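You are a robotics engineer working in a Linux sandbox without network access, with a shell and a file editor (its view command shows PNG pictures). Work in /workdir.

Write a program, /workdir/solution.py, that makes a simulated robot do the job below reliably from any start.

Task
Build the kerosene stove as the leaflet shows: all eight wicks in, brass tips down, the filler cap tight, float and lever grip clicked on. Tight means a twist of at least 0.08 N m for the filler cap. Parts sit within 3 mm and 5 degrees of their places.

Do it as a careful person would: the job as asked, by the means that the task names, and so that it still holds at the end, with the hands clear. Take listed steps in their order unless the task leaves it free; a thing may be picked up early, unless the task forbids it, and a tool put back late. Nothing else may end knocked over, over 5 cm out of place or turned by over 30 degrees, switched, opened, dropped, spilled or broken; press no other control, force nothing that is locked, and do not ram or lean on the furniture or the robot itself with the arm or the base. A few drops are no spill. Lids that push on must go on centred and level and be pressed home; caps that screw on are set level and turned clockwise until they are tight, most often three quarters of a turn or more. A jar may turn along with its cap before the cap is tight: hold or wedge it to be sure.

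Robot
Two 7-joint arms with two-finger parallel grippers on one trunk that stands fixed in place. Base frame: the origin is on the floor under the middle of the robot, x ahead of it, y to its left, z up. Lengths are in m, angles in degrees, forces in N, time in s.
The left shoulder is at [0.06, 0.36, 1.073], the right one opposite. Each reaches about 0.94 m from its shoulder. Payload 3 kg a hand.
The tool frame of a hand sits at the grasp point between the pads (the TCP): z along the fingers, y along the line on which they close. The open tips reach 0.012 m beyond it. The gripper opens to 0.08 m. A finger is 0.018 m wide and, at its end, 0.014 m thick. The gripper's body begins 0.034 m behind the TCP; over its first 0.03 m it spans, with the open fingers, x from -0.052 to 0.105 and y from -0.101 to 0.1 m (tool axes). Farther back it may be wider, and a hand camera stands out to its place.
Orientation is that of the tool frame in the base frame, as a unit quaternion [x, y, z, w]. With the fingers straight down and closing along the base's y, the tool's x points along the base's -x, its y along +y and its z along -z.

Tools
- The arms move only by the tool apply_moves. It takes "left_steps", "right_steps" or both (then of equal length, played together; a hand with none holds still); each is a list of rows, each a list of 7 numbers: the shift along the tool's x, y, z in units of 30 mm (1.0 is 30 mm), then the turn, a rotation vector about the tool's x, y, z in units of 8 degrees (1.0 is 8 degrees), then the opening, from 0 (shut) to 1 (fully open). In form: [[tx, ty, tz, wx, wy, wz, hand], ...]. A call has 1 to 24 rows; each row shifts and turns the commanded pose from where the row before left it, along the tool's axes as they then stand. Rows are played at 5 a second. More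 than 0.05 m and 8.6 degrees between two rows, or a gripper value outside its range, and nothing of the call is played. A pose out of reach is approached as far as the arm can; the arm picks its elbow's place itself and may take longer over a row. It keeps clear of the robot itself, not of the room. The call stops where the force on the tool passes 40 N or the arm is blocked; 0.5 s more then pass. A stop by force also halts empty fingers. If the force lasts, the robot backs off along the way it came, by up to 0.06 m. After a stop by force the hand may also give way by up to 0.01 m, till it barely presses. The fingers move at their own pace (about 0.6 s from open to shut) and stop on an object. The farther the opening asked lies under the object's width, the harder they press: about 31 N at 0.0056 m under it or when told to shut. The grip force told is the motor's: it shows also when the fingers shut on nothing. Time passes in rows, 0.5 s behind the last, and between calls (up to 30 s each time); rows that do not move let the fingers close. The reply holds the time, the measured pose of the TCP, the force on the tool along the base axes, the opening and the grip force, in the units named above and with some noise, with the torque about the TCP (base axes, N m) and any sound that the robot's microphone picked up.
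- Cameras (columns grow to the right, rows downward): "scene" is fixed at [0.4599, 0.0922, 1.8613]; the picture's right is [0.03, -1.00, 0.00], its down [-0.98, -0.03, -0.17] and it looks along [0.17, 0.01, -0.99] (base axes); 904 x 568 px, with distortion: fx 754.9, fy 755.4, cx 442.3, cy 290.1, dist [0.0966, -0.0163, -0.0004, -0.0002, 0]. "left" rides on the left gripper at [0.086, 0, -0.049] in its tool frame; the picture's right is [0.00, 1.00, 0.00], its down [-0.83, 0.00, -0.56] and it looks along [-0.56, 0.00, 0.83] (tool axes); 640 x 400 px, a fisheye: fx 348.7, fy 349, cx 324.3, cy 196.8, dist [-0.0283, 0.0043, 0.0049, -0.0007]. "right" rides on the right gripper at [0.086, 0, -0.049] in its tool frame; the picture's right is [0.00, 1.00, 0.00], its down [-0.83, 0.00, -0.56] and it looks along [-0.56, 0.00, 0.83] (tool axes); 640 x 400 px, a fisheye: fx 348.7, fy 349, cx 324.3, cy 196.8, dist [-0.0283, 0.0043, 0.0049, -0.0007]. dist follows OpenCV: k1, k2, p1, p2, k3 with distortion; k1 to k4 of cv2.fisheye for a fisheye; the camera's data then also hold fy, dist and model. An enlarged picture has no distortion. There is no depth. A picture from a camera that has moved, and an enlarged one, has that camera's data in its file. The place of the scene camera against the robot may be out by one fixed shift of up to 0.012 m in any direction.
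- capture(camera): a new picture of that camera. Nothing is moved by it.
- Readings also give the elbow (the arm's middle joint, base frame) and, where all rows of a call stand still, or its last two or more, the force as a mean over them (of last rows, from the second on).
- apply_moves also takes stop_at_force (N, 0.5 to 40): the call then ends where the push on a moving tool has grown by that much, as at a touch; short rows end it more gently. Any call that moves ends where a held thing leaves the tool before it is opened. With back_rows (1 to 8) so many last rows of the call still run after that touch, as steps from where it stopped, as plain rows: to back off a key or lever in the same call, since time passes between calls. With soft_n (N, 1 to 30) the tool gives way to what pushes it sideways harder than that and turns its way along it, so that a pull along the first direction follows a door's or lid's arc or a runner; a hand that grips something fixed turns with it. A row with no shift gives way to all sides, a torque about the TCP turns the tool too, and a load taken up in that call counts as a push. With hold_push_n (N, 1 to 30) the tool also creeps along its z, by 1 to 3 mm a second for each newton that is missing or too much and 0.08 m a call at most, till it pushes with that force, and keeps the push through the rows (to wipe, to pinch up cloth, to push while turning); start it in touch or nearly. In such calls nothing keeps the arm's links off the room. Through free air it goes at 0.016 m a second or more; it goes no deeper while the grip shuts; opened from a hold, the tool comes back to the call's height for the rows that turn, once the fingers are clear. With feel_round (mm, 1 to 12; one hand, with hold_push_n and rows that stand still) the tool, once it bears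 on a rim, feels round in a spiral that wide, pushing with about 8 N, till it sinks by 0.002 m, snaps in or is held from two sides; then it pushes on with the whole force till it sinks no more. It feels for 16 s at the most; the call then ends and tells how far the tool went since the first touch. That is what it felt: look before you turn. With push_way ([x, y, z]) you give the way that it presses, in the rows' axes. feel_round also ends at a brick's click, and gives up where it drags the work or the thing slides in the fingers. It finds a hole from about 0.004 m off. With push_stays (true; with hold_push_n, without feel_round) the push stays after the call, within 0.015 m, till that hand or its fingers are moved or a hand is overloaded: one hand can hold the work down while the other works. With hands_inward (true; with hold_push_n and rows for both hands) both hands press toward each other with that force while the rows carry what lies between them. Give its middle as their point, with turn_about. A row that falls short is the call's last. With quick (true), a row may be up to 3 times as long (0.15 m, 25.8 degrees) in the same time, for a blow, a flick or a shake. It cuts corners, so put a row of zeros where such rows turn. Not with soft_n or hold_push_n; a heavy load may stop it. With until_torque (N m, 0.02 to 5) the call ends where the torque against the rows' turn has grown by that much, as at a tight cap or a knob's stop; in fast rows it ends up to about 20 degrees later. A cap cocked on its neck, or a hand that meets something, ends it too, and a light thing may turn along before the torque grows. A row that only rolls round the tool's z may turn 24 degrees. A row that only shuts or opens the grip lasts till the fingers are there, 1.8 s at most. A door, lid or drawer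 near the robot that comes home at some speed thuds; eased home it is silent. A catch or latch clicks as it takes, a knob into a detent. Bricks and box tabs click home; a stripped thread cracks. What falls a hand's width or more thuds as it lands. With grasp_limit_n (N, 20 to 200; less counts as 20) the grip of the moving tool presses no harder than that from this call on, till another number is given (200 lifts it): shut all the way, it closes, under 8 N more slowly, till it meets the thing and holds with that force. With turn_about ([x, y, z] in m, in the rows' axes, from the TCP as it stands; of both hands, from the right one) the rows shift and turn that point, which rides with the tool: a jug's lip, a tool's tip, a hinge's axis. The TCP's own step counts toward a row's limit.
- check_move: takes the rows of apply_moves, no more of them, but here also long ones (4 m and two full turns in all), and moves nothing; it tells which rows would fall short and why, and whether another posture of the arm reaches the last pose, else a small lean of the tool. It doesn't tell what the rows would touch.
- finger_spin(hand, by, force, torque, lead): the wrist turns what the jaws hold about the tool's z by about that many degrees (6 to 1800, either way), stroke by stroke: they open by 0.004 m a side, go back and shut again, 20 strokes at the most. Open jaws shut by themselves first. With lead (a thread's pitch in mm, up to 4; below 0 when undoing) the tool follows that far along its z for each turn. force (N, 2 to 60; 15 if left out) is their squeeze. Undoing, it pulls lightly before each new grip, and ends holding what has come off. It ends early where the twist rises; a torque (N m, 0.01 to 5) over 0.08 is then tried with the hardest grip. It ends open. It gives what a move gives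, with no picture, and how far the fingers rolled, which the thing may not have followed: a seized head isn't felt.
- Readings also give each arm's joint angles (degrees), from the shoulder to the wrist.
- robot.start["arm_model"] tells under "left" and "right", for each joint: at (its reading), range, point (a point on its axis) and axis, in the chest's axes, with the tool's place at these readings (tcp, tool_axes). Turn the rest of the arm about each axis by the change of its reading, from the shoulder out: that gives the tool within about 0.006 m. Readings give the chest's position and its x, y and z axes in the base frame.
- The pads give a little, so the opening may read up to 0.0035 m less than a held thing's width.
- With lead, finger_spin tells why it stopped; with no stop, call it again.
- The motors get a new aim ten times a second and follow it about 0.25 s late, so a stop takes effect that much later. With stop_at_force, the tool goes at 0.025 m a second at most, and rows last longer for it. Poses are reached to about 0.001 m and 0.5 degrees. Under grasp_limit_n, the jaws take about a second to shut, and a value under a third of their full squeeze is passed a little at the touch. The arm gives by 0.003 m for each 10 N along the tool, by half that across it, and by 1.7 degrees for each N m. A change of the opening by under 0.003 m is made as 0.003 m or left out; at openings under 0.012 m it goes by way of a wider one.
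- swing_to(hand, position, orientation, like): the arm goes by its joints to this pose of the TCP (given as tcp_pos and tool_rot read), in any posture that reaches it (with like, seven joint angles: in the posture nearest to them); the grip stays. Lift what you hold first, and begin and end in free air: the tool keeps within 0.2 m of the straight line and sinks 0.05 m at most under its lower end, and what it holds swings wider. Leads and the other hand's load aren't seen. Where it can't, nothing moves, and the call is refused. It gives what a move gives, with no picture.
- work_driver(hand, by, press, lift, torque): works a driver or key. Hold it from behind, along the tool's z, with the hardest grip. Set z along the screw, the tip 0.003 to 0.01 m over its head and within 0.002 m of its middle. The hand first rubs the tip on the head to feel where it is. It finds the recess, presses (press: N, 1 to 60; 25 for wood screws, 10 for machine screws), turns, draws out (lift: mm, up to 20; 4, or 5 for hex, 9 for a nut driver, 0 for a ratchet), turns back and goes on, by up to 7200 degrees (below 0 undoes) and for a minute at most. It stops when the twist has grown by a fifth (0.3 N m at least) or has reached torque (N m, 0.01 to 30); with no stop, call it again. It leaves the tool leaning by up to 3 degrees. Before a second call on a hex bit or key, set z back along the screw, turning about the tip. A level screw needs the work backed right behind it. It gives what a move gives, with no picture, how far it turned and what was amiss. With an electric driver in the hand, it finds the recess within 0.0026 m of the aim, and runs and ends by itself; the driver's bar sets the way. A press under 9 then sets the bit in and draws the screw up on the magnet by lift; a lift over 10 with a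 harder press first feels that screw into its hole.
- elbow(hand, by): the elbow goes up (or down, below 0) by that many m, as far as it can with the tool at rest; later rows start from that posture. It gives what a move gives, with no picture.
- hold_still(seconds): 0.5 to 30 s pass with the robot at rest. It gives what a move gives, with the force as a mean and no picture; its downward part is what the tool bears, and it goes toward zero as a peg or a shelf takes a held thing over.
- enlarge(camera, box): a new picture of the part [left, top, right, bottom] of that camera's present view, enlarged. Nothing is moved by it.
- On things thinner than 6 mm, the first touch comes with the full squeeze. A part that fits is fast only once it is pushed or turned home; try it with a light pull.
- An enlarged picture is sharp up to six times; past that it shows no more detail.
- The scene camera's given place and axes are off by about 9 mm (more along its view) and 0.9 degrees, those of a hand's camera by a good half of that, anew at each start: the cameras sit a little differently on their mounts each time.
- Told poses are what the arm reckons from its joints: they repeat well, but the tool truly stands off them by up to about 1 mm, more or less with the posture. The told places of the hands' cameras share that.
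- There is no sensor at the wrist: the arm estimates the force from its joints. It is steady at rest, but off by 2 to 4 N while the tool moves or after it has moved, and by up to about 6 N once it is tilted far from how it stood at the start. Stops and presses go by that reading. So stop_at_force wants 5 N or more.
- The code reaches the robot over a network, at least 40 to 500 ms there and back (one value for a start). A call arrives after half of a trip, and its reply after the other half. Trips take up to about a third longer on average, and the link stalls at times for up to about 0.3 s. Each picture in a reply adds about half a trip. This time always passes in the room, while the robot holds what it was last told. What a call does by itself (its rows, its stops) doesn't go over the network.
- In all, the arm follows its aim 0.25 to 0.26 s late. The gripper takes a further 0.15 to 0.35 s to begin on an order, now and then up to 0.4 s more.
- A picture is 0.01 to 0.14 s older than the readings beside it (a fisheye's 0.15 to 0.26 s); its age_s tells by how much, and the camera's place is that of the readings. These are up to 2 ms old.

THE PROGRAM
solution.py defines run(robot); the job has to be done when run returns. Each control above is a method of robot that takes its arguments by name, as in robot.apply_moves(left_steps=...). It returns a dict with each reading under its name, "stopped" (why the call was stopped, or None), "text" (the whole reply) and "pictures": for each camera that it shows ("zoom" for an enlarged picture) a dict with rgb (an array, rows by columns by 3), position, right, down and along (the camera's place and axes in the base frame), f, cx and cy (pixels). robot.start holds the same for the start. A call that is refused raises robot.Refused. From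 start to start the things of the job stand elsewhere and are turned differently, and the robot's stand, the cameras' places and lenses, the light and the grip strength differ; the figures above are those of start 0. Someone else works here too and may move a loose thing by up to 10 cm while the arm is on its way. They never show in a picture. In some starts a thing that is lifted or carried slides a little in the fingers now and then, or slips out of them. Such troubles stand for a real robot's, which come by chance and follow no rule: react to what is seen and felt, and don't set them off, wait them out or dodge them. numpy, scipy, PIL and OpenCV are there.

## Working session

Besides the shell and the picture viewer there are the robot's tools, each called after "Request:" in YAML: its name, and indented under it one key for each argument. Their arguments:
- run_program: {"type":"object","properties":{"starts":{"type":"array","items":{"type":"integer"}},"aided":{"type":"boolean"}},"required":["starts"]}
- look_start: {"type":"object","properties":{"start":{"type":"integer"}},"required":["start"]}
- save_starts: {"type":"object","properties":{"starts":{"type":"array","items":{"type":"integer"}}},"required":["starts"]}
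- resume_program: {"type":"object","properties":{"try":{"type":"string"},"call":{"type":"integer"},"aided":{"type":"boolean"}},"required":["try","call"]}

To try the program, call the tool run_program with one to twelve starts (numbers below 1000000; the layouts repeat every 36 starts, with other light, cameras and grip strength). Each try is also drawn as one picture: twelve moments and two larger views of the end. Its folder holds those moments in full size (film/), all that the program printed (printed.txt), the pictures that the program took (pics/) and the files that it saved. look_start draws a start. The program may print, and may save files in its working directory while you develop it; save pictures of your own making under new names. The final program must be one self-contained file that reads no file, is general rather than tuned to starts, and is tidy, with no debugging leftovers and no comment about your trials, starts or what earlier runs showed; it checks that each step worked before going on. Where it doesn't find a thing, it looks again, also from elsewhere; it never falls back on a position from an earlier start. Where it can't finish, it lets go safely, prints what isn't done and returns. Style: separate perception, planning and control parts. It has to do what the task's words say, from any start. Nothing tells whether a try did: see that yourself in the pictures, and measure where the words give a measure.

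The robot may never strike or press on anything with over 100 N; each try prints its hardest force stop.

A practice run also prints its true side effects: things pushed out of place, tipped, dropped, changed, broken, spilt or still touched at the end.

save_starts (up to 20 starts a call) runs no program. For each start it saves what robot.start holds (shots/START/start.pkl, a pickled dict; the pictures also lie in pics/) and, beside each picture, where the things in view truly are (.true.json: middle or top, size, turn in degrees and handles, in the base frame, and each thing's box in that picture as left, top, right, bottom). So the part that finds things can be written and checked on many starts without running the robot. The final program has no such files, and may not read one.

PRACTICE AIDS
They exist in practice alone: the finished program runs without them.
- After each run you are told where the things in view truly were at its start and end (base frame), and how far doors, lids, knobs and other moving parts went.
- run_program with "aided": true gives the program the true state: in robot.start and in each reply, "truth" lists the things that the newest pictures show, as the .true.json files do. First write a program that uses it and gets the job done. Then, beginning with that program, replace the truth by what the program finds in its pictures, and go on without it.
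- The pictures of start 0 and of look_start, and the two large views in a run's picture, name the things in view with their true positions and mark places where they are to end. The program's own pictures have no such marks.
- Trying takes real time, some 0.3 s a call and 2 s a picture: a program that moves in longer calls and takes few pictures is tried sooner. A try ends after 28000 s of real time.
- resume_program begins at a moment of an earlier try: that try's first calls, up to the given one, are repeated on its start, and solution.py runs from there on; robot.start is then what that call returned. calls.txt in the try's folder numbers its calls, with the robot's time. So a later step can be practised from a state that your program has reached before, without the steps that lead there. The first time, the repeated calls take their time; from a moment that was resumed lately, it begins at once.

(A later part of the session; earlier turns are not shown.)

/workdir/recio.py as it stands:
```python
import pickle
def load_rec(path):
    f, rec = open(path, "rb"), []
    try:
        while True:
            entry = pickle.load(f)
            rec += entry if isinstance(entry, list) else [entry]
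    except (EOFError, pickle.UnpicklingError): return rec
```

Request:
run_program:
  starts: [147,152,154,156,157,158,159,161,163,165,167,168]
  aided: true

```text
start 147: the program ran to its end; ended at 1475 s after 883 calls; force stops 0; side effects: none; picture: runs/025_start147/film.png
truly, at the start (base frame, m): stove wick middle [0.571, 0.232, 0.797], turned -90.0 degrees; stove wick middle [0.609, 0.232, 0.797], turned -90.0 degrees; stove wick middle [0.571, 0.194, 0.797], turned -90.0 degrees; stove wick middle [0.609, 0.194, 0.797], turned -90.0 degrees; stove wick middle [0.571, 0.156, 0.797], turned -90.0 degrees; stove wick middle [0.609, 0.156, 0.797], turned -90.0 degrees; stove wick middle [0.571, 0.118, 0.797], turned -90.0 degrees; stove wick middle [0.609, 0.118, 0.797], turned -90.0 degrees; inner sleeve middle [0.552, -0.176, 0.796], turned 71.0 degrees; outer sleeve middle [0.787, -0.229, 0.794], turned -173.0 degrees; heat jacket middle [0.76, -0.38, 0.792], turned -90.0 degrees; flame plate middle [0.633, -0.388, 0.761], turned 69.0 degrees; pot stand middle [0.751, 0.317, 0.821], turned 7.0 degrees; filler cap middle [0.61, 0.082, 0.758], turned 78.0 degrees; oil float middle [0.591, -0.02, 0.762], turned 169.0 degrees; lever grip middle [0.528, 0.177, 0.762], turned 41.0 degrees
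truly, at the end (base frame, m): stove wick middle [0.567, 0.233, 0.797], turned -90.0 degrees; stove wick middle [0.605, 0.233, 0.797], turned -89.0 degrees; stove wick middle [0.568, 0.195, 0.797], turned -90.0 degrees; stove wick middle [0.606, 0.194, 0.797], turned -86.0 degrees; stove wick middle [0.568, 0.157, 0.797], turned -90.0 degrees; stove wick middle [0.606, 0.157, 0.797], turned -90.0 degrees; stove wick middle [0.568, 0.119, 0.797], turned -90.0 degrees; stove wick middle [0.607, 0.118, 0.797], turned -86.0 degrees; inner sleeve middle [0.551, -0.176, 0.796], turned 72.0 degrees; outer sleeve middle [0.544, -0.316, 0.794], turned -143.0 degrees; heat jacket middle [0.759, -0.379, 0.792], turned -90.0 degrees; flame plate middle [0.633, -0.387, 0.761], turned 69.0 degrees; pot stand middle [0.745, 0.432, 0.814], turned 30.0 degrees; filler cap middle [0.653, -0.029, 0.811], turned 66.0 degrees; oil float middle [0.779, -0.101, 0.819], turned -137.0 degrees; lever grip middle [0.793, 0.07, 0.82], turned 53.0 degrees
Taking stock: the lever grip is not on its seat
Taking stock: there is no way to take the wick to its place
Taking stock: there is no way to take the wick to its place
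Taking stock: there is no way to take the wick to its place
Taking stock: there is no way to take the wick to its place
Taking stock: there is no way to take the wick to its place
Taking stock: there is no way to take the wick to its place
Taking stock: there is no way to take the wick to its place
Not done: wick, wick, wick, wick, wick, wick, wick, wick, inner sleeve, outer sleeve, heat jacket, flame plate, pot stand
cpu 301 MB 217

start 152: the program ran to its end; ended at 1159 s after 892 calls; force stops 0; side effects: none; picture: runs/025_start152/film.png
truly, at the start (base frame, m): stove wick middle [0.621, 0.232, 0.797], turned -90.0 degrees; stove wick middle [0.659, 0.232, 0.797], turned -90.0 degrees; stove wick middle [0.621, 0.194, 0.797], turned -90.0 degrees; stove wick middle [0.659, 0.194, 0.797], turned -90.0 degrees; stove wick middle [0.621, 0.156, 0.797], turned -90.0 degrees; stove wick middle [0.659, 0.156, 0.797], turned -90.0 degrees; stove wick middle [0.621, 0.118, 0.797], turned -90.0 degrees; stove wick middle [0.659, 0.118, 0.797], turned -90.0 degrees; inner sleeve middle [0.613, -0.24, 0.796], turned 84.0 degrees; outer sleeve middle [0.82, -0.22, 0.794], turned -90.0 degrees; heat jacket middle [0.777, -0.431, 0.792], turned -142.0 degrees; flame plate middle [0.589, -0.366, 0.761], turned -67.0 degrees; pot stand middle [0.776, 0.32, 0.821], turned -5.0 degrees; filler cap middle [0.64, 0.271, 0.758], turned -69.0 degrees; oil float middle [0.64, -0.11, 0.765], turned -90.0 degrees; lever grip middle [0.581, -0.12, 0.762], turned 102.0 degrees
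truly, at the end (base frame, m): stove wick middle [0.748, -0.013, 0.805], turned -167.0 degrees; stove wick middle [0.827, -0.046, 0.805], turned -111.0 degrees; stove wick middle [0.771, 0.01, 0.805], turned -70.0 degrees; stove wick middle [0.803, -0.068, 0.805], turned -100.0 degrees; stove wick middle [0.804, 0.009, 0.805], turned -130.0 degrees; stove wick middle [0.771, -0.069, 0.805], turned -110.0 degrees; stove wick middle [0.826, -0.014, 0.805], turned -107.0 degrees; stove wick middle [0.749, -0.046, 0.805], turned -110.0 degrees; inner sleeve middle [0.787, -0.03, 0.868], turned -56.0 degrees; outer sleeve middle [0.788, -0.029, 0.859], turned -59.0 degrees; heat jacket middle [0.787, -0.029, 0.85], turned -82.0 degrees; flame plate middle [0.787, -0.031, 0.917], turned 113.0 degrees; pot stand middle [0.787, -0.029, 0.873], turned -90.0 degrees; filler cap middle [0.703, -0.029, 0.811], turned 41.0 degrees; oil float middle [0.829, -0.102, 0.819], turned -130.0 degrees; lever grip middle [0.845, 0.069, 0.82], turned 102.0 degrees
The stove is built.
cpu 161 MB 217

start 154: the program ran to its end; ended at 1195 s after 935 calls; force stops 0; side effects: none; picture: runs/025_start154/film.png
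truly, at the start (base frame, m): stove wick middle [0.521, 0.232, 0.797], turned -90.0 degrees; stove wick middle [0.559, 0.232, 0.797], turned -90.0 degrees; stove wick middle [0.521, 0.194, 0.797], turned -90.0 degrees; stove wick middle [0.559, 0.194, 0.797], turned -90.0 degrees; stove wick middle [0.521, 0.156, 0.797], turned -90.0 degrees; stove wick middle [0.559, 0.156, 0.797], turned -90.0 degrees; stove wick middle [0.521, 0.118, 0.797], turned -90.0 degrees; stove wick middle [0.559, 0.118, 0.797], turned -90.0 degrees; inner sleeve middle [0.503, -0.272, 0.796], turned -86.0 degrees; outer sleeve middle [0.72, -0.22, 0.794], turned -90.0 degrees; heat jacket middle [0.658, -0.4, 0.792], turned -176.0 degrees; flame plate middle [0.512, -0.374, 0.761], turned 55.0 degrees; pot stand middle [0.742, 0.314, 0.817], turned 145.0 degrees; filler cap middle [0.524, -0.094, 0.758], turned -19.0 degrees; oil float middle [0.554, 0.033, 0.762], turned 12.0 degrees; lever grip middle [0.566, 0.297, 0.762], turned -70.0 degrees
truly, at the end (base frame, m): stove wick middle [0.65, -0.014, 0.805], turned -90.0 degrees; stove wick middle [0.727, -0.046, 0.805], turned -130.0 degrees; stove wick middle [0.674, 0.009, 0.805], turned -90.0 degrees; stove wick middle [0.704, -0.069, 0.805], turned -140.0 degrees; stove wick middle [0.706, 0.009, 0.805], turned -90.0 degrees; stove wick middle [0.673, -0.068, 0.805], turned -90.0 degrees; stove wick middle [0.728, -0.015, 0.805], turned -131.0 degrees; stove wick middle [0.651, -0.046, 0.805], turned -90.0 degrees; inner sleeve middle [0.689, -0.029, 0.868], turned -127.0 degrees; outer sleeve middle [0.69, -0.031, 0.859], turned -80.0 degrees; heat jacket middle [0.688, -0.03, 0.85], turned -135.0 degrees; flame plate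 middle [0.689, -0.029, 0.917], turned 34.0 degrees; pot stand middle [0.689, -0.029, 0.873], turned 150.0 degrees; filler cap middle [0.605, -0.029, 0.811], turned -45.0 degrees; oil float middle [0.731, -0.103, 0.819], turned -139.0 degrees; lever grip middle [0.747, 0.069, 0.82], turned -66.0 degrees
The stove is built.
cpu 184 MB 218

start 156: the program ran to its end; ended at 1207 s after 904 calls; force stops 0; side effects: none; picture: runs/025_start156/film.png
truly, at the start (base frame, m): stove wick middle [0.671, 0.282, 0.797], turned -90.0 degrees; stove wick middle [0.709, 0.282, 0.797], turned -90.0 degrees; stove wick middle [0.671, 0.244, 0.797], turned -90.0 degrees; stove wick middle [0.709, 0.244, 0.797], turned -90.0 degrees; stove wick middle [0.671, 0.206, 0.797], turned -90.0 degrees; stove wick middle [0.709, 0.206, 0.797], turned -90.0 degrees; stove wick middle [0.671, 0.168, 0.797], turned -90.0 degrees; stove wick middle [0.709, 0.168, 0.797], turned -90.0 degrees; inner sleeve middle [0.631, -0.223, 0.796], turned 3.0 degrees; outer sleeve middle [0.87, -0.17, 0.794], turned -90.0 degrees; heat jacket middle [0.86, -0.33, 0.792], turned -90.0 degrees; flame plate middle [0.733, -0.317, 0.761], turned -104.0 degrees; pot stand middle [0.835, 0.359, 0.821], turned 94.0 degrees; filler cap middle [0.604, 0.038, 0.753], turned -98.0 degrees; oil float middle [0.689, -0.088, 0.762], turned 45.0 degrees; lever grip middle [0.72, -0.131, 0.762], turned 114.0 degrees
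truly, at the end (base frame, m): stove wick middle [0.801, 0.035, 0.805], turned -171.0 degrees; stove wick middle [0.879, 0.003, 0.805], turned 180.0 degrees; stove wick middle [0.824, 0.058, 0.805], turned -120.0 degrees; stove wick middle [0.855, -0.02, 0.805], turned -111.0 degrees; stove wick middle [0.855, 0.059, 0.805], turned -110.0 degrees; stove wick middle [0.824, -0.019, 0.805], turned -120.0 degrees; stove wick middle [0.879, 0.035, 0.805], turned 169.0 degrees; stove wick middle [0.802, 0.003, 0.805], turned -150.0 degrees; inner sleeve middle [0.84, 0.019, 0.868], turned 3.0 degrees; outer sleeve middle [0.84, 0.019, 0.859], turned -58.0 degrees; heat jacket middle [0.84, 0.018, 0.85], turned -111.0 degrees; flame plate middle [0.841, 0.019, 0.917], turned 137.0 degrees; pot stand middle [0.839, 0.019, 0.873], turned 31.0 degrees; filler cap middle [0.756, 0.019, 0.811], turned 59.0 degrees; oil float middle [0.882, -0.053, 0.819], turned -140.0 degrees; lever grip middle [0.896, 0.118, 0.82], turned 90.0 degrees
The stove is built.
cpu 182 MB 217

start 157: the program ran to its end; ended at 1379 s after 961 calls; force stops 0; side effects: none; picture: runs/025_start157/film.png
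truly, at the start (base frame, m): stove wick middle [0.471, 0.232, 0.797], turned -90.0 degrees; stove wick middle [0.509, 0.232, 0.797], turned -90.0 degrees; stove wick middle [0.471, 0.194, 0.797], turned -90.0 degrees; stove wick middle [0.509, 0.194, 0.797], turned -90.0 degrees; stove wick middle [0.471, 0.156, 0.797], turned -90.0 degrees; stove wick middle [0.509, 0.156, 0.797], turned -90.0 degrees; stove wick middle [0.471, 0.118, 0.797], turned -90.0 degrees; stove wick middle [0.509, 0.118, 0.797], turned -90.0 degrees; inner sleeve middle [0.481, -0.195, 0.796], turned 110.0 degrees; outer sleeve middle [0.67, -0.22, 0.794], turned -90.0 degrees; heat jacket middle [0.66, -0.38, 0.792], turned -90.0 degrees; flame plate middle [0.454, -0.358, 0.761], turned -118.0 degrees; pot stand middle [0.685, 0.302, 0.821], turned -41.0 degrees; filler cap middle [0.409, 0.263, 0.755], turned -131.0 degrees; oil float middle [0.491, -0.126, 0.762], turned 141.0 degrees; lever grip middle [0.418, 0.203, 0.762], turned -29.0 degrees
truly, at the end (base frame, m): stove wick middle [0.601, -0.015, 0.805], turned -120.0 degrees; stove wick middle [0.678, -0.046, 0.805], turned -140.0 degrees; stove wick middle [0.624, 0.008, 0.805], turned -109.0 degrees; stove wick middle [0.656, -0.069, 0.805], turned -131.0 degrees; stove wick middle [0.656, 0.009, 0.805], turned -120.0 degrees; stove wick middle [0.623, -0.069, 0.805], turned -110.0 degrees; stove wick middle [0.678, -0.014, 0.805], turned -90.0 degrees; stove wick middle [0.6, -0.046, 0.805], turned -110.0 degrees; inner sleeve middle [0.64, -0.03, 0.868], turned 150.0 degrees; outer sleeve middle [0.639, -0.03, 0.859], turned -30.0 degrees; heat jacket middle [0.639, -0.03, 0.85], turned -89.0 degrees; flame plate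 middle [0.64, -0.03, 0.917], turned -127.0 degrees; pot stand middle [0.64, -0.031, 0.873], turned -90.0 degrees; filler cap middle [0.555, -0.03, 0.811], turned 42.0 degrees; oil float middle [0.681, -0.103, 0.819], turned -61.0 degrees; lever grip middle [0.696, 0.068, 0.82], turned -74.0 degrees
Taking stock: the flame plate is no longer where it was
The stove is built.
cpu 192 MB 218

start 158: the program ran to its end; ended at 1480 s after 972 calls; force stops 0; side effects: none; picture: runs/025_start158/film.png
truly, at the start (base frame, m): stove wick middle [0.571, 0.232, 0.797], turned -90.0 degrees; stove wick middle [0.609, 0.232, 0.797], turned -90.0 degrees; stove wick middle [0.571, 0.194, 0.797], turned -90.0 degrees; stove wick middle [0.609, 0.194, 0.797], turned -90.0 degrees; stove wick middle [0.571, 0.156, 0.797], turned -90.0 degrees; stove wick middle [0.609, 0.156, 0.797], turned -90.0 degrees; stove wick middle [0.571, 0.118, 0.797], turned -90.0 degrees; stove wick middle [0.609, 0.118, 0.797], turned -90.0 degrees; inner sleeve middle [0.529, -0.22, 0.796], turned -122.0 degrees; outer sleeve middle [0.767, -0.203, 0.794], turned 84.0 degrees; heat jacket middle [0.754, -0.362, 0.792], turned 85.0 degrees; flame plate middle [0.549, -0.342, 0.761], turned 25.0 degrees; pot stand middle [0.783, 0.327, 0.821], turned -131.0 degrees; filler cap middle [0.704, 0.114, 0.758], turned -6.0 degrees; oil float middle [0.593, -0.131, 0.762], turned 46.0 degrees; lever grip middle [0.623, 0.311, 0.762], turned -173.0 degrees
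truly, at the end (base frame, m): stove wick middle [0.701, -0.012, 0.805], turned -51.0 degrees; stove wick middle [0.778, -0.045, 0.805], turned -101.0 degrees; stove wick middle [0.724, 0.011, 0.805], turned -111.0 degrees; stove wick middle [0.755, -0.068, 0.805], turned -121.0 degrees; stove wick middle [0.756, 0.01, 0.805], turned -31.0 degrees; stove wick middle [0.723, -0.067, 0.805], turned -121.0 degrees; stove wick middle [0.778, -0.014, 0.805], turned -91.0 degrees; stove wick middle [0.701, -0.044, 0.805], turned -61.0 degrees; inner sleeve middle [0.739, -0.029, 0.868], turned -52.0 degrees; outer sleeve middle [0.739, -0.029, 0.859], turned 143.0 degrees; heat jacket middle [0.739, -0.029, 0.85], turned 123.0 degrees; flame plate middle [0.739, -0.03, 0.917], turned 114.0 degrees; pot stand middle [0.74, -0.029, 0.873], turned 149.0 degrees; filler cap middle [0.656, -0.028, 0.811], turned 53.0 degrees; oil float middle [0.78, -0.102, 0.819], turned -166.0 degrees; lever grip middle [0.798, 0.069, 0.82], turned 115.0 degrees
Planning anew: the float has shifted
Taking stock: the outer sleeve has turned in the fingers
The stove is built.
cpu 221 MB 219

start 159: the program ran to its end; ended at 1493 s after 1078 calls; force stops 0; side effects: none; picture: runs/025_start159/film.png
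truly, at the start (base frame, m): stove wick middle [0.571, 0.182, 0.797], turned -90.0 degrees; stove wick middle [0.609, 0.182, 0.797], turned -90.0 degrees; stove wick middle [0.571, 0.144, 0.797], turned -90.0 degrees; stove wick middle [0.609, 0.144, 0.797], turned -90.0 degrees; stove wick middle [0.571, 0.106, 0.797], turned -90.0 degrees; stove wick middle [0.609, 0.106, 0.797], turned -90.0 degrees; stove wick middle [0.571, 0.068, 0.797], turned -90.0 degrees; stove wick middle [0.609, 0.068, 0.797], turned -90.0 degrees; inner sleeve middle [0.517, -0.188, 0.796], turned 165.0 degrees; outer sleeve middle [0.789, -0.255, 0.794], turned -6.0 degrees; heat jacket middle [0.73, -0.402, 0.792], turned -95.0 degrees; flame plate middle [0.544, -0.415, 0.761], turned 35.0 degrees; pot stand middle [0.752, 0.2, 0.821], turned 31.0 degrees; filler cap middle [0.542, -0.037, 0.758], turned 136.0 degrees; oil float middle [0.607, 0.013, 0.762], turned -25.0 degrees; lever grip middle [0.524, 0.033, 0.762], turned 104.0 degrees
truly, at the end (base frame, m): stove wick middle [0.701, -0.063, 0.805], turned -130.0 degrees; stove wick middle [0.778, -0.096, 0.805], turned -101.0 degrees; stove wick middle [0.724, -0.04, 0.805], turned -120.0 degrees; stove wick middle [0.755, -0.119, 0.805], turned -130.0 degrees; stove wick middle [0.756, -0.041, 0.805], turned -108.0 degrees; stove wick middle [0.723, -0.118, 0.805], turned -131.0 degrees; stove wick middle [0.778, -0.064, 0.805], turned -141.0 degrees; stove wick middle [0.7, -0.095, 0.805], turned -121.0 degrees; inner sleeve middle [0.74, -0.08, 0.868], turned -136.0 degrees; outer sleeve middle [0.739, -0.079, 0.859], turned 24.0 degrees; heat jacket middle [0.74, -0.08, 0.85], turned -46.0 degrees; flame plate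 middle [0.74, -0.08, 0.917], turned 15.0 degrees; pot stand middle [0.74, -0.08, 0.873], turned 30.0 degrees; filler cap middle [0.656, -0.079, 0.811], turned -144.0 degrees; oil float middle [0.781, -0.153, 0.819], turned 90.0 degrees; lever grip middle [0.797, 0.019, 0.82], turned -17.0 degrees
Taking stock: the float is not where it was left
Planning anew: the wick has shifted
Planning anew: the wick has shifted
The stove is built.
cpu 374 MB 217

start 161: the program ran to its end; ended at 1280 s after 899 calls; force stops 0; side effects: none; picture: runs/025_start161/film.png
truly, at the start (base frame, m): stove wick middle [0.621, 0.282, 0.797], turned -90.0 degrees; stove wick middle [0.659, 0.282, 0.797], turned -90.0 degrees; stove wick middle [0.621, 0.244, 0.797], turned -90.0 degrees; stove wick middle [0.659, 0.244, 0.797], turned -90.0 degrees; stove wick middle [0.621, 0.206, 0.797], turned -90.0 degrees; stove wick middle [0.659, 0.206, 0.797], turned -90.0 degrees; stove wick middle [0.621, 0.168, 0.797], turned -90.0 degrees; stove wick middle [0.659, 0.168, 0.797], turned -90.0 degrees; inner sleeve middle [0.691, -0.185, 0.796], turned -118.0 degrees; outer sleeve middle [0.82, -0.17, 0.794], turned -90.0 degrees; heat jacket middle [0.81, -0.33, 0.792], turned -90.0 degrees; flame plate middle [0.68, -0.375, 0.761], turned -148.0 degrees; pot stand middle [0.804, 0.337, 0.821], turned 91.0 degrees; filler cap middle [0.57, 0.156, 0.758], turned -90.0 degrees; oil float middle [0.644, -0.007, 0.762], turned 170.0 degrees; lever grip middle [0.587, 0.057, 0.762], turned 140.0 degrees
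truly, at the end (base frame, m): stove wick middle [0.752, 0.038, 0.805], turned -51.0 degrees; stove wick middle [0.829, 0.005, 0.805], turned -111.0 degrees; stove wick middle [0.775, 0.06, 0.805], turned -111.0 degrees; stove wick middle [0.806, -0.017, 0.805], turned -101.0 degrees; stove wick middle [0.807, 0.06, 0.805], turned -121.0 degrees; stove wick middle [0.773, -0.017, 0.805], turned 39.0 degrees; stove wick middle [0.829, 0.037, 0.805], turned 49.0 degrees; stove wick middle [0.75, 0.005, 0.805], turned -131.0 degrees; inner sleeve middle [0.79, 0.021, 0.868], turned -91.0 degrees; outer sleeve middle [0.79, 0.02, 0.859], turned -151.0 degrees; heat jacket middle [0.791, 0.022, 0.85], turned -40.0 degrees; flame plate middle [0.79, 0.021, 0.917], turned 150.0 degrees; pot stand middle [0.79, 0.022, 0.873], turned 29.0 degrees; filler cap middle [0.706, 0.022, 0.811], turned -101.0 degrees; oil float middle [0.831, -0.052, 0.819], turned -138.0 degrees; lever grip middle [0.848, 0.119, 0.82], turned 99.0 degrees
The stove is built.
cpu 171 MB 215

start 163: the program ran to its end; ended at 1391 s after 1004 calls; force stops 0; side effects: none; picture: runs/025_start163/film.png
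truly, at the start (base frame, m): stove wick middle [0.621, 0.332, 0.797], turned -90.0 degrees; stove wick middle [0.659, 0.332, 0.797], turned -90.0 degrees; stove wick middle [0.621, 0.294, 0.797], turned -90.0 degrees; stove wick middle [0.659, 0.294, 0.797], turned -90.0 degrees; stove wick middle [0.621, 0.256, 0.797], turned -90.0 degrees; stove wick middle [0.659, 0.256, 0.797], turned -90.0 degrees; stove wick middle [0.621, 0.218, 0.797], turned -90.0 degrees; stove wick middle [0.659, 0.218, 0.797], turned -90.0 degrees; inner sleeve middle [0.602, -0.059, 0.796], turned 155.0 degrees; outer sleeve middle [0.849, -0.139, 0.794], turned 81.0 degrees; heat jacket middle [0.81, -0.28, 0.792], turned -90.0 degrees; flame plate middle [0.62, -0.279, 0.761], turned -100.0 degrees; pot stand middle [0.861, 0.404, 0.817], turned 21.0 degrees; filler cap middle [0.643, -0.157, 0.758], turned 49.0 degrees; oil float middle [0.651, 0.014, 0.762], turned -25.0 degrees; lever grip middle [0.711, -0.156, 0.762], turned -28.0 degrees
truly, at the end (base frame, m): stove wick middle [0.751, 0.085, 0.805], turned -147.0 degrees; stove wick middle [0.828, 0.053, 0.805], turned -127.0 degrees; stove wick middle [0.773, 0.108, 0.805], turned -149.0 degrees; stove wick middle [0.806, 0.031, 0.805], turned -160.0 degrees; stove wick middle [0.806, 0.108, 0.805], turned -150.0 degrees; stove wick middle [0.774, 0.03, 0.805], turned -160.0 degrees; stove wick middle [0.828, 0.085, 0.805], turned -120.0 degrees; stove wick middle [0.751, 0.054, 0.805], turned -138.0 degrees; inner sleeve middle [0.789, 0.07, 0.868], turned 108.0 degrees; outer sleeve middle [0.789, 0.069, 0.859], turned 90.0 degrees; heat jacket middle [0.79, 0.069, 0.85], turned -81.0 degrees; flame plate middle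 [0.789, 0.069, 0.917], turned 50.0 degrees; pot stand middle [0.789, 0.069, 0.873], turned -90.0 degrees; filler cap middle [0.706, 0.069, 0.811], turned 120.0 degrees; oil float middle [0.832, -0.004, 0.819], turned -108.0 degrees; lever grip middle [0.847, 0.168, 0.82], turned 17.0 degrees
Taking stock: the inner sleeve has slipped out of the fingers
The stove is built.
cpu 252 MB 219

start 165: the program ran to its end; ended at 1293 s after 943 calls; force stops 0; side effects: none; picture: runs/025_start165/film.png
truly, at the start (base frame, m): stove wick middle [0.621, 0.282, 0.797], turned -90.0 degrees; stove wick middle [0.659, 0.282, 0.797], turned -90.0 degrees; stove wick middle [0.621, 0.244, 0.797], turned -90.0 degrees; stove wick middle [0.659, 0.244, 0.797], turned -90.0 degrees; stove wick middle [0.621, 0.206, 0.797], turned -90.0 degrees; stove wick middle [0.659, 0.206, 0.797], turned -90.0 degrees; stove wick middle [0.621, 0.168, 0.797], turned -90.0 degrees; stove wick middle [0.659, 0.168, 0.797], turned -90.0 degrees; inner sleeve middle [0.577, -0.216, 0.796], turned 80.0 degrees; outer sleeve middle [0.848, -0.189, 0.794], turned -173.0 degrees; heat jacket middle [0.806, -0.381, 0.792], turned 40.0 degrees; flame plate middle [0.631, -0.321, 0.761], turned -68.0 degrees; pot stand middle [0.776, 0.354, 0.821], turned -83.0 degrees; filler cap middle [0.807, 0.206, 0.758], turned -83.0 degrees; oil float middle [0.644, -0.07, 0.762], turned -53.0 degrees; lever grip middle [0.731, -0.113, 0.762], turned -13.0 degrees
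truly, at the end (base frame, m): stove wick middle [0.752, 0.035, 0.805], turned -60.0 degrees; stove wick middle [0.83, 0.004, 0.805], turned -120.0 degrees; stove wick middle [0.775, 0.058, 0.805], turned -40.0 degrees; stove wick middle [0.807, -0.019, 0.805], turned -120.0 degrees; stove wick middle [0.807, 0.058, 0.805], turned -149.0 degrees; stove wick middle [0.775, -0.019, 0.805], turned 109.0 degrees; stove wick middle [0.83, 0.036, 0.805], turned 170.0 degrees; stove wick middle [0.752, 0.003, 0.805], turned -49.0 degrees; inner sleeve middle [0.791, 0.02, 0.868], turned 110.0 degrees; outer sleeve middle [0.79, 0.019, 0.859], turned -152.0 degrees; heat jacket middle [0.79, 0.02, 0.85], turned 91.0 degrees; flame plate middle [0.792, 0.02, 0.917], turned 67.0 degrees; pot stand middle [0.791, 0.02, 0.873], turned -89.0 degrees; filler cap middle [0.707, 0.019, 0.811], turned -21.0 degrees; oil float middle [0.833, -0.053, 0.819], turned -108.0 degrees; lever grip middle [0.847, 0.119, 0.82], turned -108.0 degrees
The stove is built.
cpu 189 MB 219

start 167: the program ran to its end; ended at 1294 s after 885 calls; force stops 0; side effects: none; picture: runs/025_start167/film.png
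truly, at the start (base frame, m): stove wick middle [0.621, 0.232, 0.797], turned -90.0 degrees; stove wick middle [0.659, 0.232, 0.797], turned -90.0 degrees; stove wick middle [0.621, 0.194, 0.797], turned -90.0 degrees; stove wick middle [0.659, 0.194, 0.797], turned -90.0 degrees; stove wick middle [0.621, 0.156, 0.797], turned -90.0 degrees; stove wick middle [0.659, 0.156, 0.797], turned -90.0 degrees; stove wick middle [0.621, 0.118, 0.797], turned -90.0 degrees; stove wick middle [0.659, 0.118, 0.797], turned -90.0 degrees; inner sleeve middle [0.637, -0.268, 0.796], turned -27.0 degrees; outer sleeve middle [0.821, -0.245, 0.794], turned 75.0 degrees; heat jacket middle [0.78, -0.414, 0.792], turned 1.0 degrees; flame plate middle [0.633, -0.375, 0.761], turned 10.0 degrees; pot stand middle [0.834, 0.309, 0.821], turned -1.0 degrees; filler cap middle [0.57, 0.122, 0.758], turned -3.0 degrees; oil float middle [0.655, -0.08, 0.762], turned -81.0 degrees; lever grip middle [0.571, -0.058, 0.762], turned -62.0 degrees
truly, at the end (base frame, m): stove wick middle [0.75, -0.013, 0.805], turned -169.0 degrees; stove wick middle [0.828, -0.046, 0.805], turned -120.0 degrees; stove wick middle [0.773, 0.009, 0.805], turned -165.0 degrees; stove wick middle [0.805, -0.068, 0.805], turned -102.0 degrees; stove wick middle [0.806, 0.009, 0.805], turned -157.0 degrees; stove wick middle [0.772, -0.069, 0.805], turned -110.0 degrees; stove wick middle [0.828, -0.014, 0.805], turned 159.0 degrees; stove wick middle [0.75, -0.046, 0.805], turned -110.0 degrees; inner sleeve middle [0.789, -0.029, 0.868], turned 144.0 degrees; outer sleeve middle [0.788, -0.029, 0.859], turned 54.0 degrees; heat jacket middle [0.789, -0.031, 0.85], turned 0.0 degrees; flame plate middle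 [0.789, -0.03, 0.917], turned 116.0 degrees; pot stand middle [0.79, -0.03, 0.873], turned -90.0 degrees; filler cap middle [0.705, -0.03, 0.811], turned -12.0 degrees; oil float middle [0.831, -0.103, 0.819], turned -142.0 degrees; lever grip middle [0.846, 0.069, 0.82], turned -58.0 degrees
The stove is built.
cpu 175 MB 216

start 168: the program ran to its end; ended at 1433 s after 1032 calls; force stops 0; side effects: none; picture: runs/025_start168/film.png
truly, at the start (base frame, m): stove wick middle [0.521, 0.132, 0.797], turned -90.0 degrees; stove wick middle [0.559, 0.132, 0.797], turned -90.0 degrees; stove wick middle [0.521, 0.094, 0.797], turned -90.0 degrees; stove wick middle [0.559, 0.094, 0.797], turned -90.0 degrees; stove wick middle [0.521, 0.056, 0.797], turned -90.0 degrees; stove wick middle [0.559, 0.056, 0.797], turned -90.0 degrees; stove wick middle [0.521, 0.018, 0.797], turned -90.0 degrees; stove wick middle [0.559, 0.018, 0.797], turned -90.0 degrees; inner sleeve middle [0.483, -0.137, 0.796], turned -113.0 degrees; outer sleeve middle [0.729, -0.36, 0.794], turned 96.0 degrees; heat jacket middle [0.738, -0.534, 0.792], turned -103.0 degrees; flame plate middle [0.556, -0.476, 0.761], turned 162.0 degrees; pot stand middle [0.702, 0.248, 0.817], turned 105.0 degrees; filler cap middle [0.459, 0.041, 0.755], turned 60.0 degrees; oil float middle [0.558, -0.055, 0.762], turned -158.0 degrees; lever grip middle [0.551, -0.31, 0.762], turned 109.0 degrees
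truly, at the end (base frame, m): stove wick middle [0.65, -0.114, 0.805], turned -91.0 degrees; stove wick middle [0.729, -0.146, 0.805], turned -140.0 degrees; stove wick middle [0.673, -0.091, 0.805], turned -89.0 degrees; stove wick middle [0.705, -0.169, 0.805], turned -90.0 degrees; stove wick middle [0.706, -0.092, 0.805], turned -131.0 degrees; stove wick middle [0.673, -0.168, 0.805], turned -90.0 degrees; stove wick middle [0.728, -0.114, 0.805], turned -131.0 degrees; stove wick middle [0.65, -0.146, 0.805], turned -91.0 degrees; inner sleeve middle [0.689, -0.13, 0.868], turned -132.0 degrees; outer sleeve middle [0.69, -0.13, 0.859], turned 116.0 degrees; heat jacket middle [0.689, -0.13, 0.85], turned -102.0 degrees; flame plate middle [0.688, -0.13, 0.917], turned 162.0 degrees; pot stand middle [0.689, -0.13, 0.873], turned 30.0 degrees; filler cap middle [0.605, -0.13, 0.811], turned -108.0 degrees; oil float middle [0.731, -0.203, 0.819], turned -44.0 degrees; lever grip middle [0.747, -0.031, 0.82], turned 88.0 degrees
The stove is built.
cpu 247 MB 218
```

```bash
cd /workdir; sort -k2 -n tmp/free.txt | head -n 2; cp -r src tmp/src_025; grep -v '^ ' runs/025_start147/log.txt | cut -c1-180 | sed -n '10,100p'; python events.py '025_*'
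```

```text
bash: line 387: setsid: command not found
VIEWS lever grip [66, 72, 78]
FOUND lever grip [0.91, 0.66, 0.91, 0.91, 0.57, 0.91] [0, 178, 0, 0, 90, 0] [527.66, 177.15, 762.09] [true1: err [-0.3, 0.2, 0.1] tilt 0 vs 0.0]
VIEWS filler cap [84, 90, 96]
FOUND filler cap [0.78, 0.47, 0.79, 0.78, 0.79, 0.78] [0, 179, 0, 0, 0, 0] [609.78, 82.55, 757.59] [true1: err [-0.2, 0.6, -0.4] tilt 0 vs 0.0]
VIEWS float [102, 109, 114]
FOUND float [0.76, 0.76, 0.35, 0.33, 0.35, 0.35] [96, 96, 13, 7, 14, 43] [590.34, -19.76, 761.99] [true1: err [-0.7, 0.2, -0.0] tilt 96 vs 95.9]
MOVE lever grip lever grip left 4.3 175/-27>120/-27 final=True
CONFIRM lever grip 0.87 () moved [0.4, 0.4, 0.0] by 0.0 yaw 0.0 [true1: err [0.0, 0.5, 0.1] tilt 0 vs 0.0]
TANK tank 0.68 () moved [0.5, -1.2, 0.0] by 0.0 yaw -0.3 
HELD lever grip 0.83 (2,) moved [1.9, -1.0, -0.4] by 1.2 yaw 0.1 [true1: err [0.2, 0.1, 0.2] tilt 2 vs 1.0]
PRESSED -33.9 [7.0, -4.7, 5.6] False
TANK tank 0.61 () moved [-3.0, 1.8, 0.0] by 0.0 yaw 0.4 
SEAT lever grip 0.15 (2,) moved [93.8, -36.1, 7.9] by 1.6 yaw 170.5 [true1: err [89.0, -33.1, 60.1] tilt 0 vs 0.9]
## Taking stock: the lever grip is not on its seat
FOUND pot stand [0.84, 0.18, 0.18, 0.24] [0, 0, 0, 0] [743.66, 319.45, 820.49] [true1: err [-0.3, -0.5, -0.5] tilt 0 vs 0.0]
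VIEWS lever grip [202, 209, 216]
FOUND lever grip [0.9, 0.67, 0.9, 0.9, 0.9, 0.9] [0, 179, 0, 0, 0, 0] [702.25, 104.5, 762.09] [true1: err [-0.7, 0.5, 0.1] tilt 0 vs 0.0]
MOVE lever grip lever grip left 3.1 125/-0>160/0 final=True
CONFIRM lever grip 0.92 () moved [0.2, 0.0, 0.0] by 0.0 yaw -0.0 [true1: err [-0.5, 0.5, 0.1] tilt 0 vs 0.0]
TANK tank 0.8 () moved [-0.9, 0.9, 0.0] by 0.0 yaw -0.1 
HELD lever grip 0.77 (2,) moved [-0.3, 0.1, 0.3] by 0.5 yaw 0.0 [true1: err [0.3, 0.1, 0.1] tilt 0 vs 0.7]
PRESSED -2.9 [-1.8, -0.1, 17.7] True
TANK tank 0.82 () moved [0.2, 0.1, 0.0] by 0.0 yaw -0.0 
SEAT lever grip 0.81 (2,) moved [-0.3, 0.1, -0.4] by 1.6 yaw -170.0 [true1: err [0.4, 1.0, -0.7] tilt 0 vs 1.3]
DONE lever grip [0.12, 0.24, -0.93] 1.34 True
MOVE float float right 5.5 143/0>-150/0 final=False
CONFIRM float 0.67 () moved [-1.3, 0.3, 0.0] by 0.6 yaw 0.6 [true1: err [-0.0, 0.6, -0.0] tilt 96 vs 95.9]
HELD float 0.64 (2,) moved [-0.8, -0.2, 0.5] by 0.3 yaw 2.0 [true1: err [-0.2, -0.5, 0.0] tilt 95 vs 94.7]
VIEWS float [293, 299, 303]
FOUND float [0.75, 0.75, 0.36, 0.34, 0.29, 0.22] [96, 96, 36, 30, 22, 19] [542.64, -435.17, 762.21] [true1: err [-0.4, -0.2, 0.2] tilt 96 vs 95.9]
MOVE float float right 7.7 120/52>-150/-44 final=True
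CONFIRM float 0.71 () moved [0.2, -0.2, -0.0] by 0.2 yaw 0.2 [true1: err [-0.2, -0.3, 0.2] tilt 96 vs 95.9]
TANK tank 0.71 () moved [-0.0, -0.1, -0.0] by 0.0 yaw 0.1 
HELD float 0.6 (2,) moved [-0.2, -0.1, 0.3] by 0.1 yaw -0.0 [true1: err [-0.9, -0.0, 0.5] tilt 0 vs 0.3]
PRESSED -2.3 [0.3, 0.9, 19.3] True
TANK tank 0.68 () moved [-0.0, 0.0, -0.0] by 0.0 yaw -0.0 
SEAT float 0.67 (2,) moved [-0.5, 0.0, -0.3] by 0.6 yaw -29.9 [true1: err [-0.3, 0.1, 0.1] tilt 0 vs 0.6]
DONE float [0.0, -0.05, -0.12] 0.63 True
MOVE filler cap SHOVE left 3.3 [-33.81, -9.06, 0.0] 105/12 w0.08
CONFIRM filler cap 0.81 () moved [-2.1, 0.1, -0.0] by 0.0 yaw 0.0 [true1: err [-0.3, -0.4, -0.4] tilt 0 vs 0.0]
VIEWS filler cap [365, 370, 376]
FOUND filler cap [0.78, 0.48, 0.78, 0.78, 0.78, 0.34] [0, 180, 0, 0, 0, 156] [575.67, 76.92, 757.59] [true1: err [-0.3, 0.9, -0.4] tilt 0 vs 0.0]
MOVE filler cap SHOVE right 1.2 [-33.81, -9.06, 0.0] -75/-20 w0.08
CONFIRM filler cap 0.78 () moved [-0.1, 0.8, -0.0] by 0.0 yaw -0.0 [true1: err [-0.5, 1.7, -0.4] tilt 0 vs 0.0]
VIEWS filler cap [397, 403, 409]
FOUND filler cap [0.47, 0.79, 0.79, 0.79, 0.79, 0.79] [180, 0, 0, 0, 0, 0] [541.83, 67.04, 757.59] [true1: err [-0.2, 0.0, -0.4] tilt 0 vs 0.0]
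MOVE filler cap filler cap right 2.2 30/10>20/10 final=True
CONFIRM filler cap 0.81 () moved [-0.5, -0.1, -0.0] by 0.0 yaw 0.0 [true1: err [-0.7, -0.1, -0.4] tilt 0 vs 0.0]
TANK tank 0.87 () moved [0.5, 0.2, -0.0] by 0.0 yaw 0.1 
HELD filler cap 0.67 (2,) moved [-0.1, -0.0, -0.1] by 1.2 yaw -0.0 [true1: err [-1.3, 0.4, -1.3] tilt 1 vs 1.2]
TANK tank 0.87 () moved [0.1, 0.0, -0.0] by 0.0 yaw 0.0 
SEAT filler cap 0.79 (2,) moved [-0.2, -0.1, -2.9] by 1.0 yaw 10.0 [true1: err [-0.0, 0.3, 0.1] tilt 0 vs 0.6]
DONE filler cap [-0.04, -0.15, 3.93] 0.59 False
TANK tank 0.84 () moved [-0.1, -0.1, 0.0] by 0.0 yaw 0.0 
SEAT filler cap 0.76 (2,) moved [-0.1, 0.3, -1.0] by 0.4 yaw 0.0 [true1: err [-0.2, 0.4, 0.2] tilt 0 vs 0.5]
STROKES 180 [-0.16, 0.12, 2.97] 0.53 -0.04 [0.11, -0.03, 0.03]
TANK tank 0.85 () moved [-0.0, -0.3, -0.0] by 0.0 yaw 0.0 
SEAT filler cap 0.76 (2,) moved [0.1, -0.2, -1.1] by 0.1 yaw 0.0 [true1: err [-0.1, -0.1, 0.1] tilt 0 vs 0.6]
STROKES 360 [-0.08, -0.03, 1.91] 0.62 -0.05 [0.07, 0.02, -0.07]
TANK tank 0.85 () moved [-0.2, -0.1, 0.0] by 0.0 yaw 0.0 
SEAT filler cap 0.77 (2,) moved [-0.1, 0.1, -0.9] by 0.1 yaw 0.0 [true1: err [-0.4, -0.2, 0.2] tilt 0 vs 0.6]
STROKES 540 [-0.18, 0.05, 1.0] 0.59 -0.09 [0.07, -0.06, -0.09]
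TANK tank 0.85 () moved [0.2, 0.0, -0.0] by 0.0 yaw 0.1 
SEAT filler cap 0.77 (2,) moved [0.1, 0.0, -1.0] by 0.1 yaw 0.0 [true1: err [-0.1, -0.3, 0.2] tilt 0 vs 0.6]
STROKES 720 [-0.13, 0.06, 0.0] 0.64 0.02 [0.16, 0.02, 0.07]
TANK tank 0.85 () moved [-0.1, 0.0, 0.0] by 0.0 yaw -0.1 
SEAT filler cap 0.77 (2,) moved [-0.1, 0.0, -0.0] by 0.0 yaw -0.0 [true1: err [-0.3, -0.1, 0.1] tilt 0 vs 0.6]
STROKES 900 [-0.22, 0.09, -0.04] 0.64 0.15 [0.19, 0.17, 0.17]
MOVE wick None
MOVE wick None
MOVE wick None
MOVE wick None
MOVE wick pot stand left 0.4 128/0>150/0 final=False
CONFIRM pot stand 0.87 () moved [-0.1, 0.4, 0.0] by 0.0 yaw 0.0 [true1: err [-0.4, -0.1, -0.5] tilt 0 vs 0.0]
HELD pot stand 0.8 (2,) moved [0.6, -0.7, -1.1] by 0.4 yaw -0.3 [true1: err [-0.2, 0.7, -1.9] tilt 1 vs 0.5]
FOUND pot stand [0.86] [5] [744.91, 431.94, 813.6] [true1: err [-0.1, -0.1, -0.4] tilt 5 vs 4.9]
MOVE wick None
MOVE wick None
MOVE wick None
MOVE wick None
MOVE wick None
MOVE wick outer sleeve right 0.5 -80/0>-50/0 final=False
CONFIRM outer sleeve 0.81 () moved [-1.3, 1.9, 0.0] by 0.0 yaw -0.0 [true1: err [0.7, 0.9, 0.1] tilt 0 vs 0.0]
HELD outer sleeve 0.86 (2,) moved [0.1, -0.2, 0.6] by 0.1 yaw -0.2 [true1: err [0.7, 0.1, 0.2] tilt 0 vs 0.1]
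FOUND outer sleeve [0.83] [0] [544.43, -316.04, 794.09] [true1: err [0.4, -0.0, 0.1] tilt 0 vs 0.0]
MOVE wick None
MOVE wick None
MOVE wick None
MOVE wick None
MOVE wick None
MOVE wick None
025_start147 pot stand@157 8mm hand217 tilt0>0 | filler cap@357 33mm hand71 tilt0>0
025_start152 
025_start154 HELD pot stand [3.9, 2.7, 1.3] 0.2
025_start156 HELD heat jacket [-0.6, -1.7, -2.4] 2.3
025_start157 flame plate@863 76mm hand84 tilt0>0
025_start158 
025_start159 oil float@175 47mm hand55 tilt96>96
025_start161 
025_start163 pot stand@971 7mm hand92 tilt5>6 | SLIP 170 | HELD filler cap [0.7, -0.1, -5.6] 1.5 | HELD pot stand [7.8, 5.2, 1.4] 2.6
025_start165 HELD float [-0.4, -1.1, -3.2] 0.1 | HELD float [1.8, 3.1, -1.2] 3.4 | HELD flame plate [0.8, 0.2, -6.0] 0.6
025_start167 
025_start168 
```

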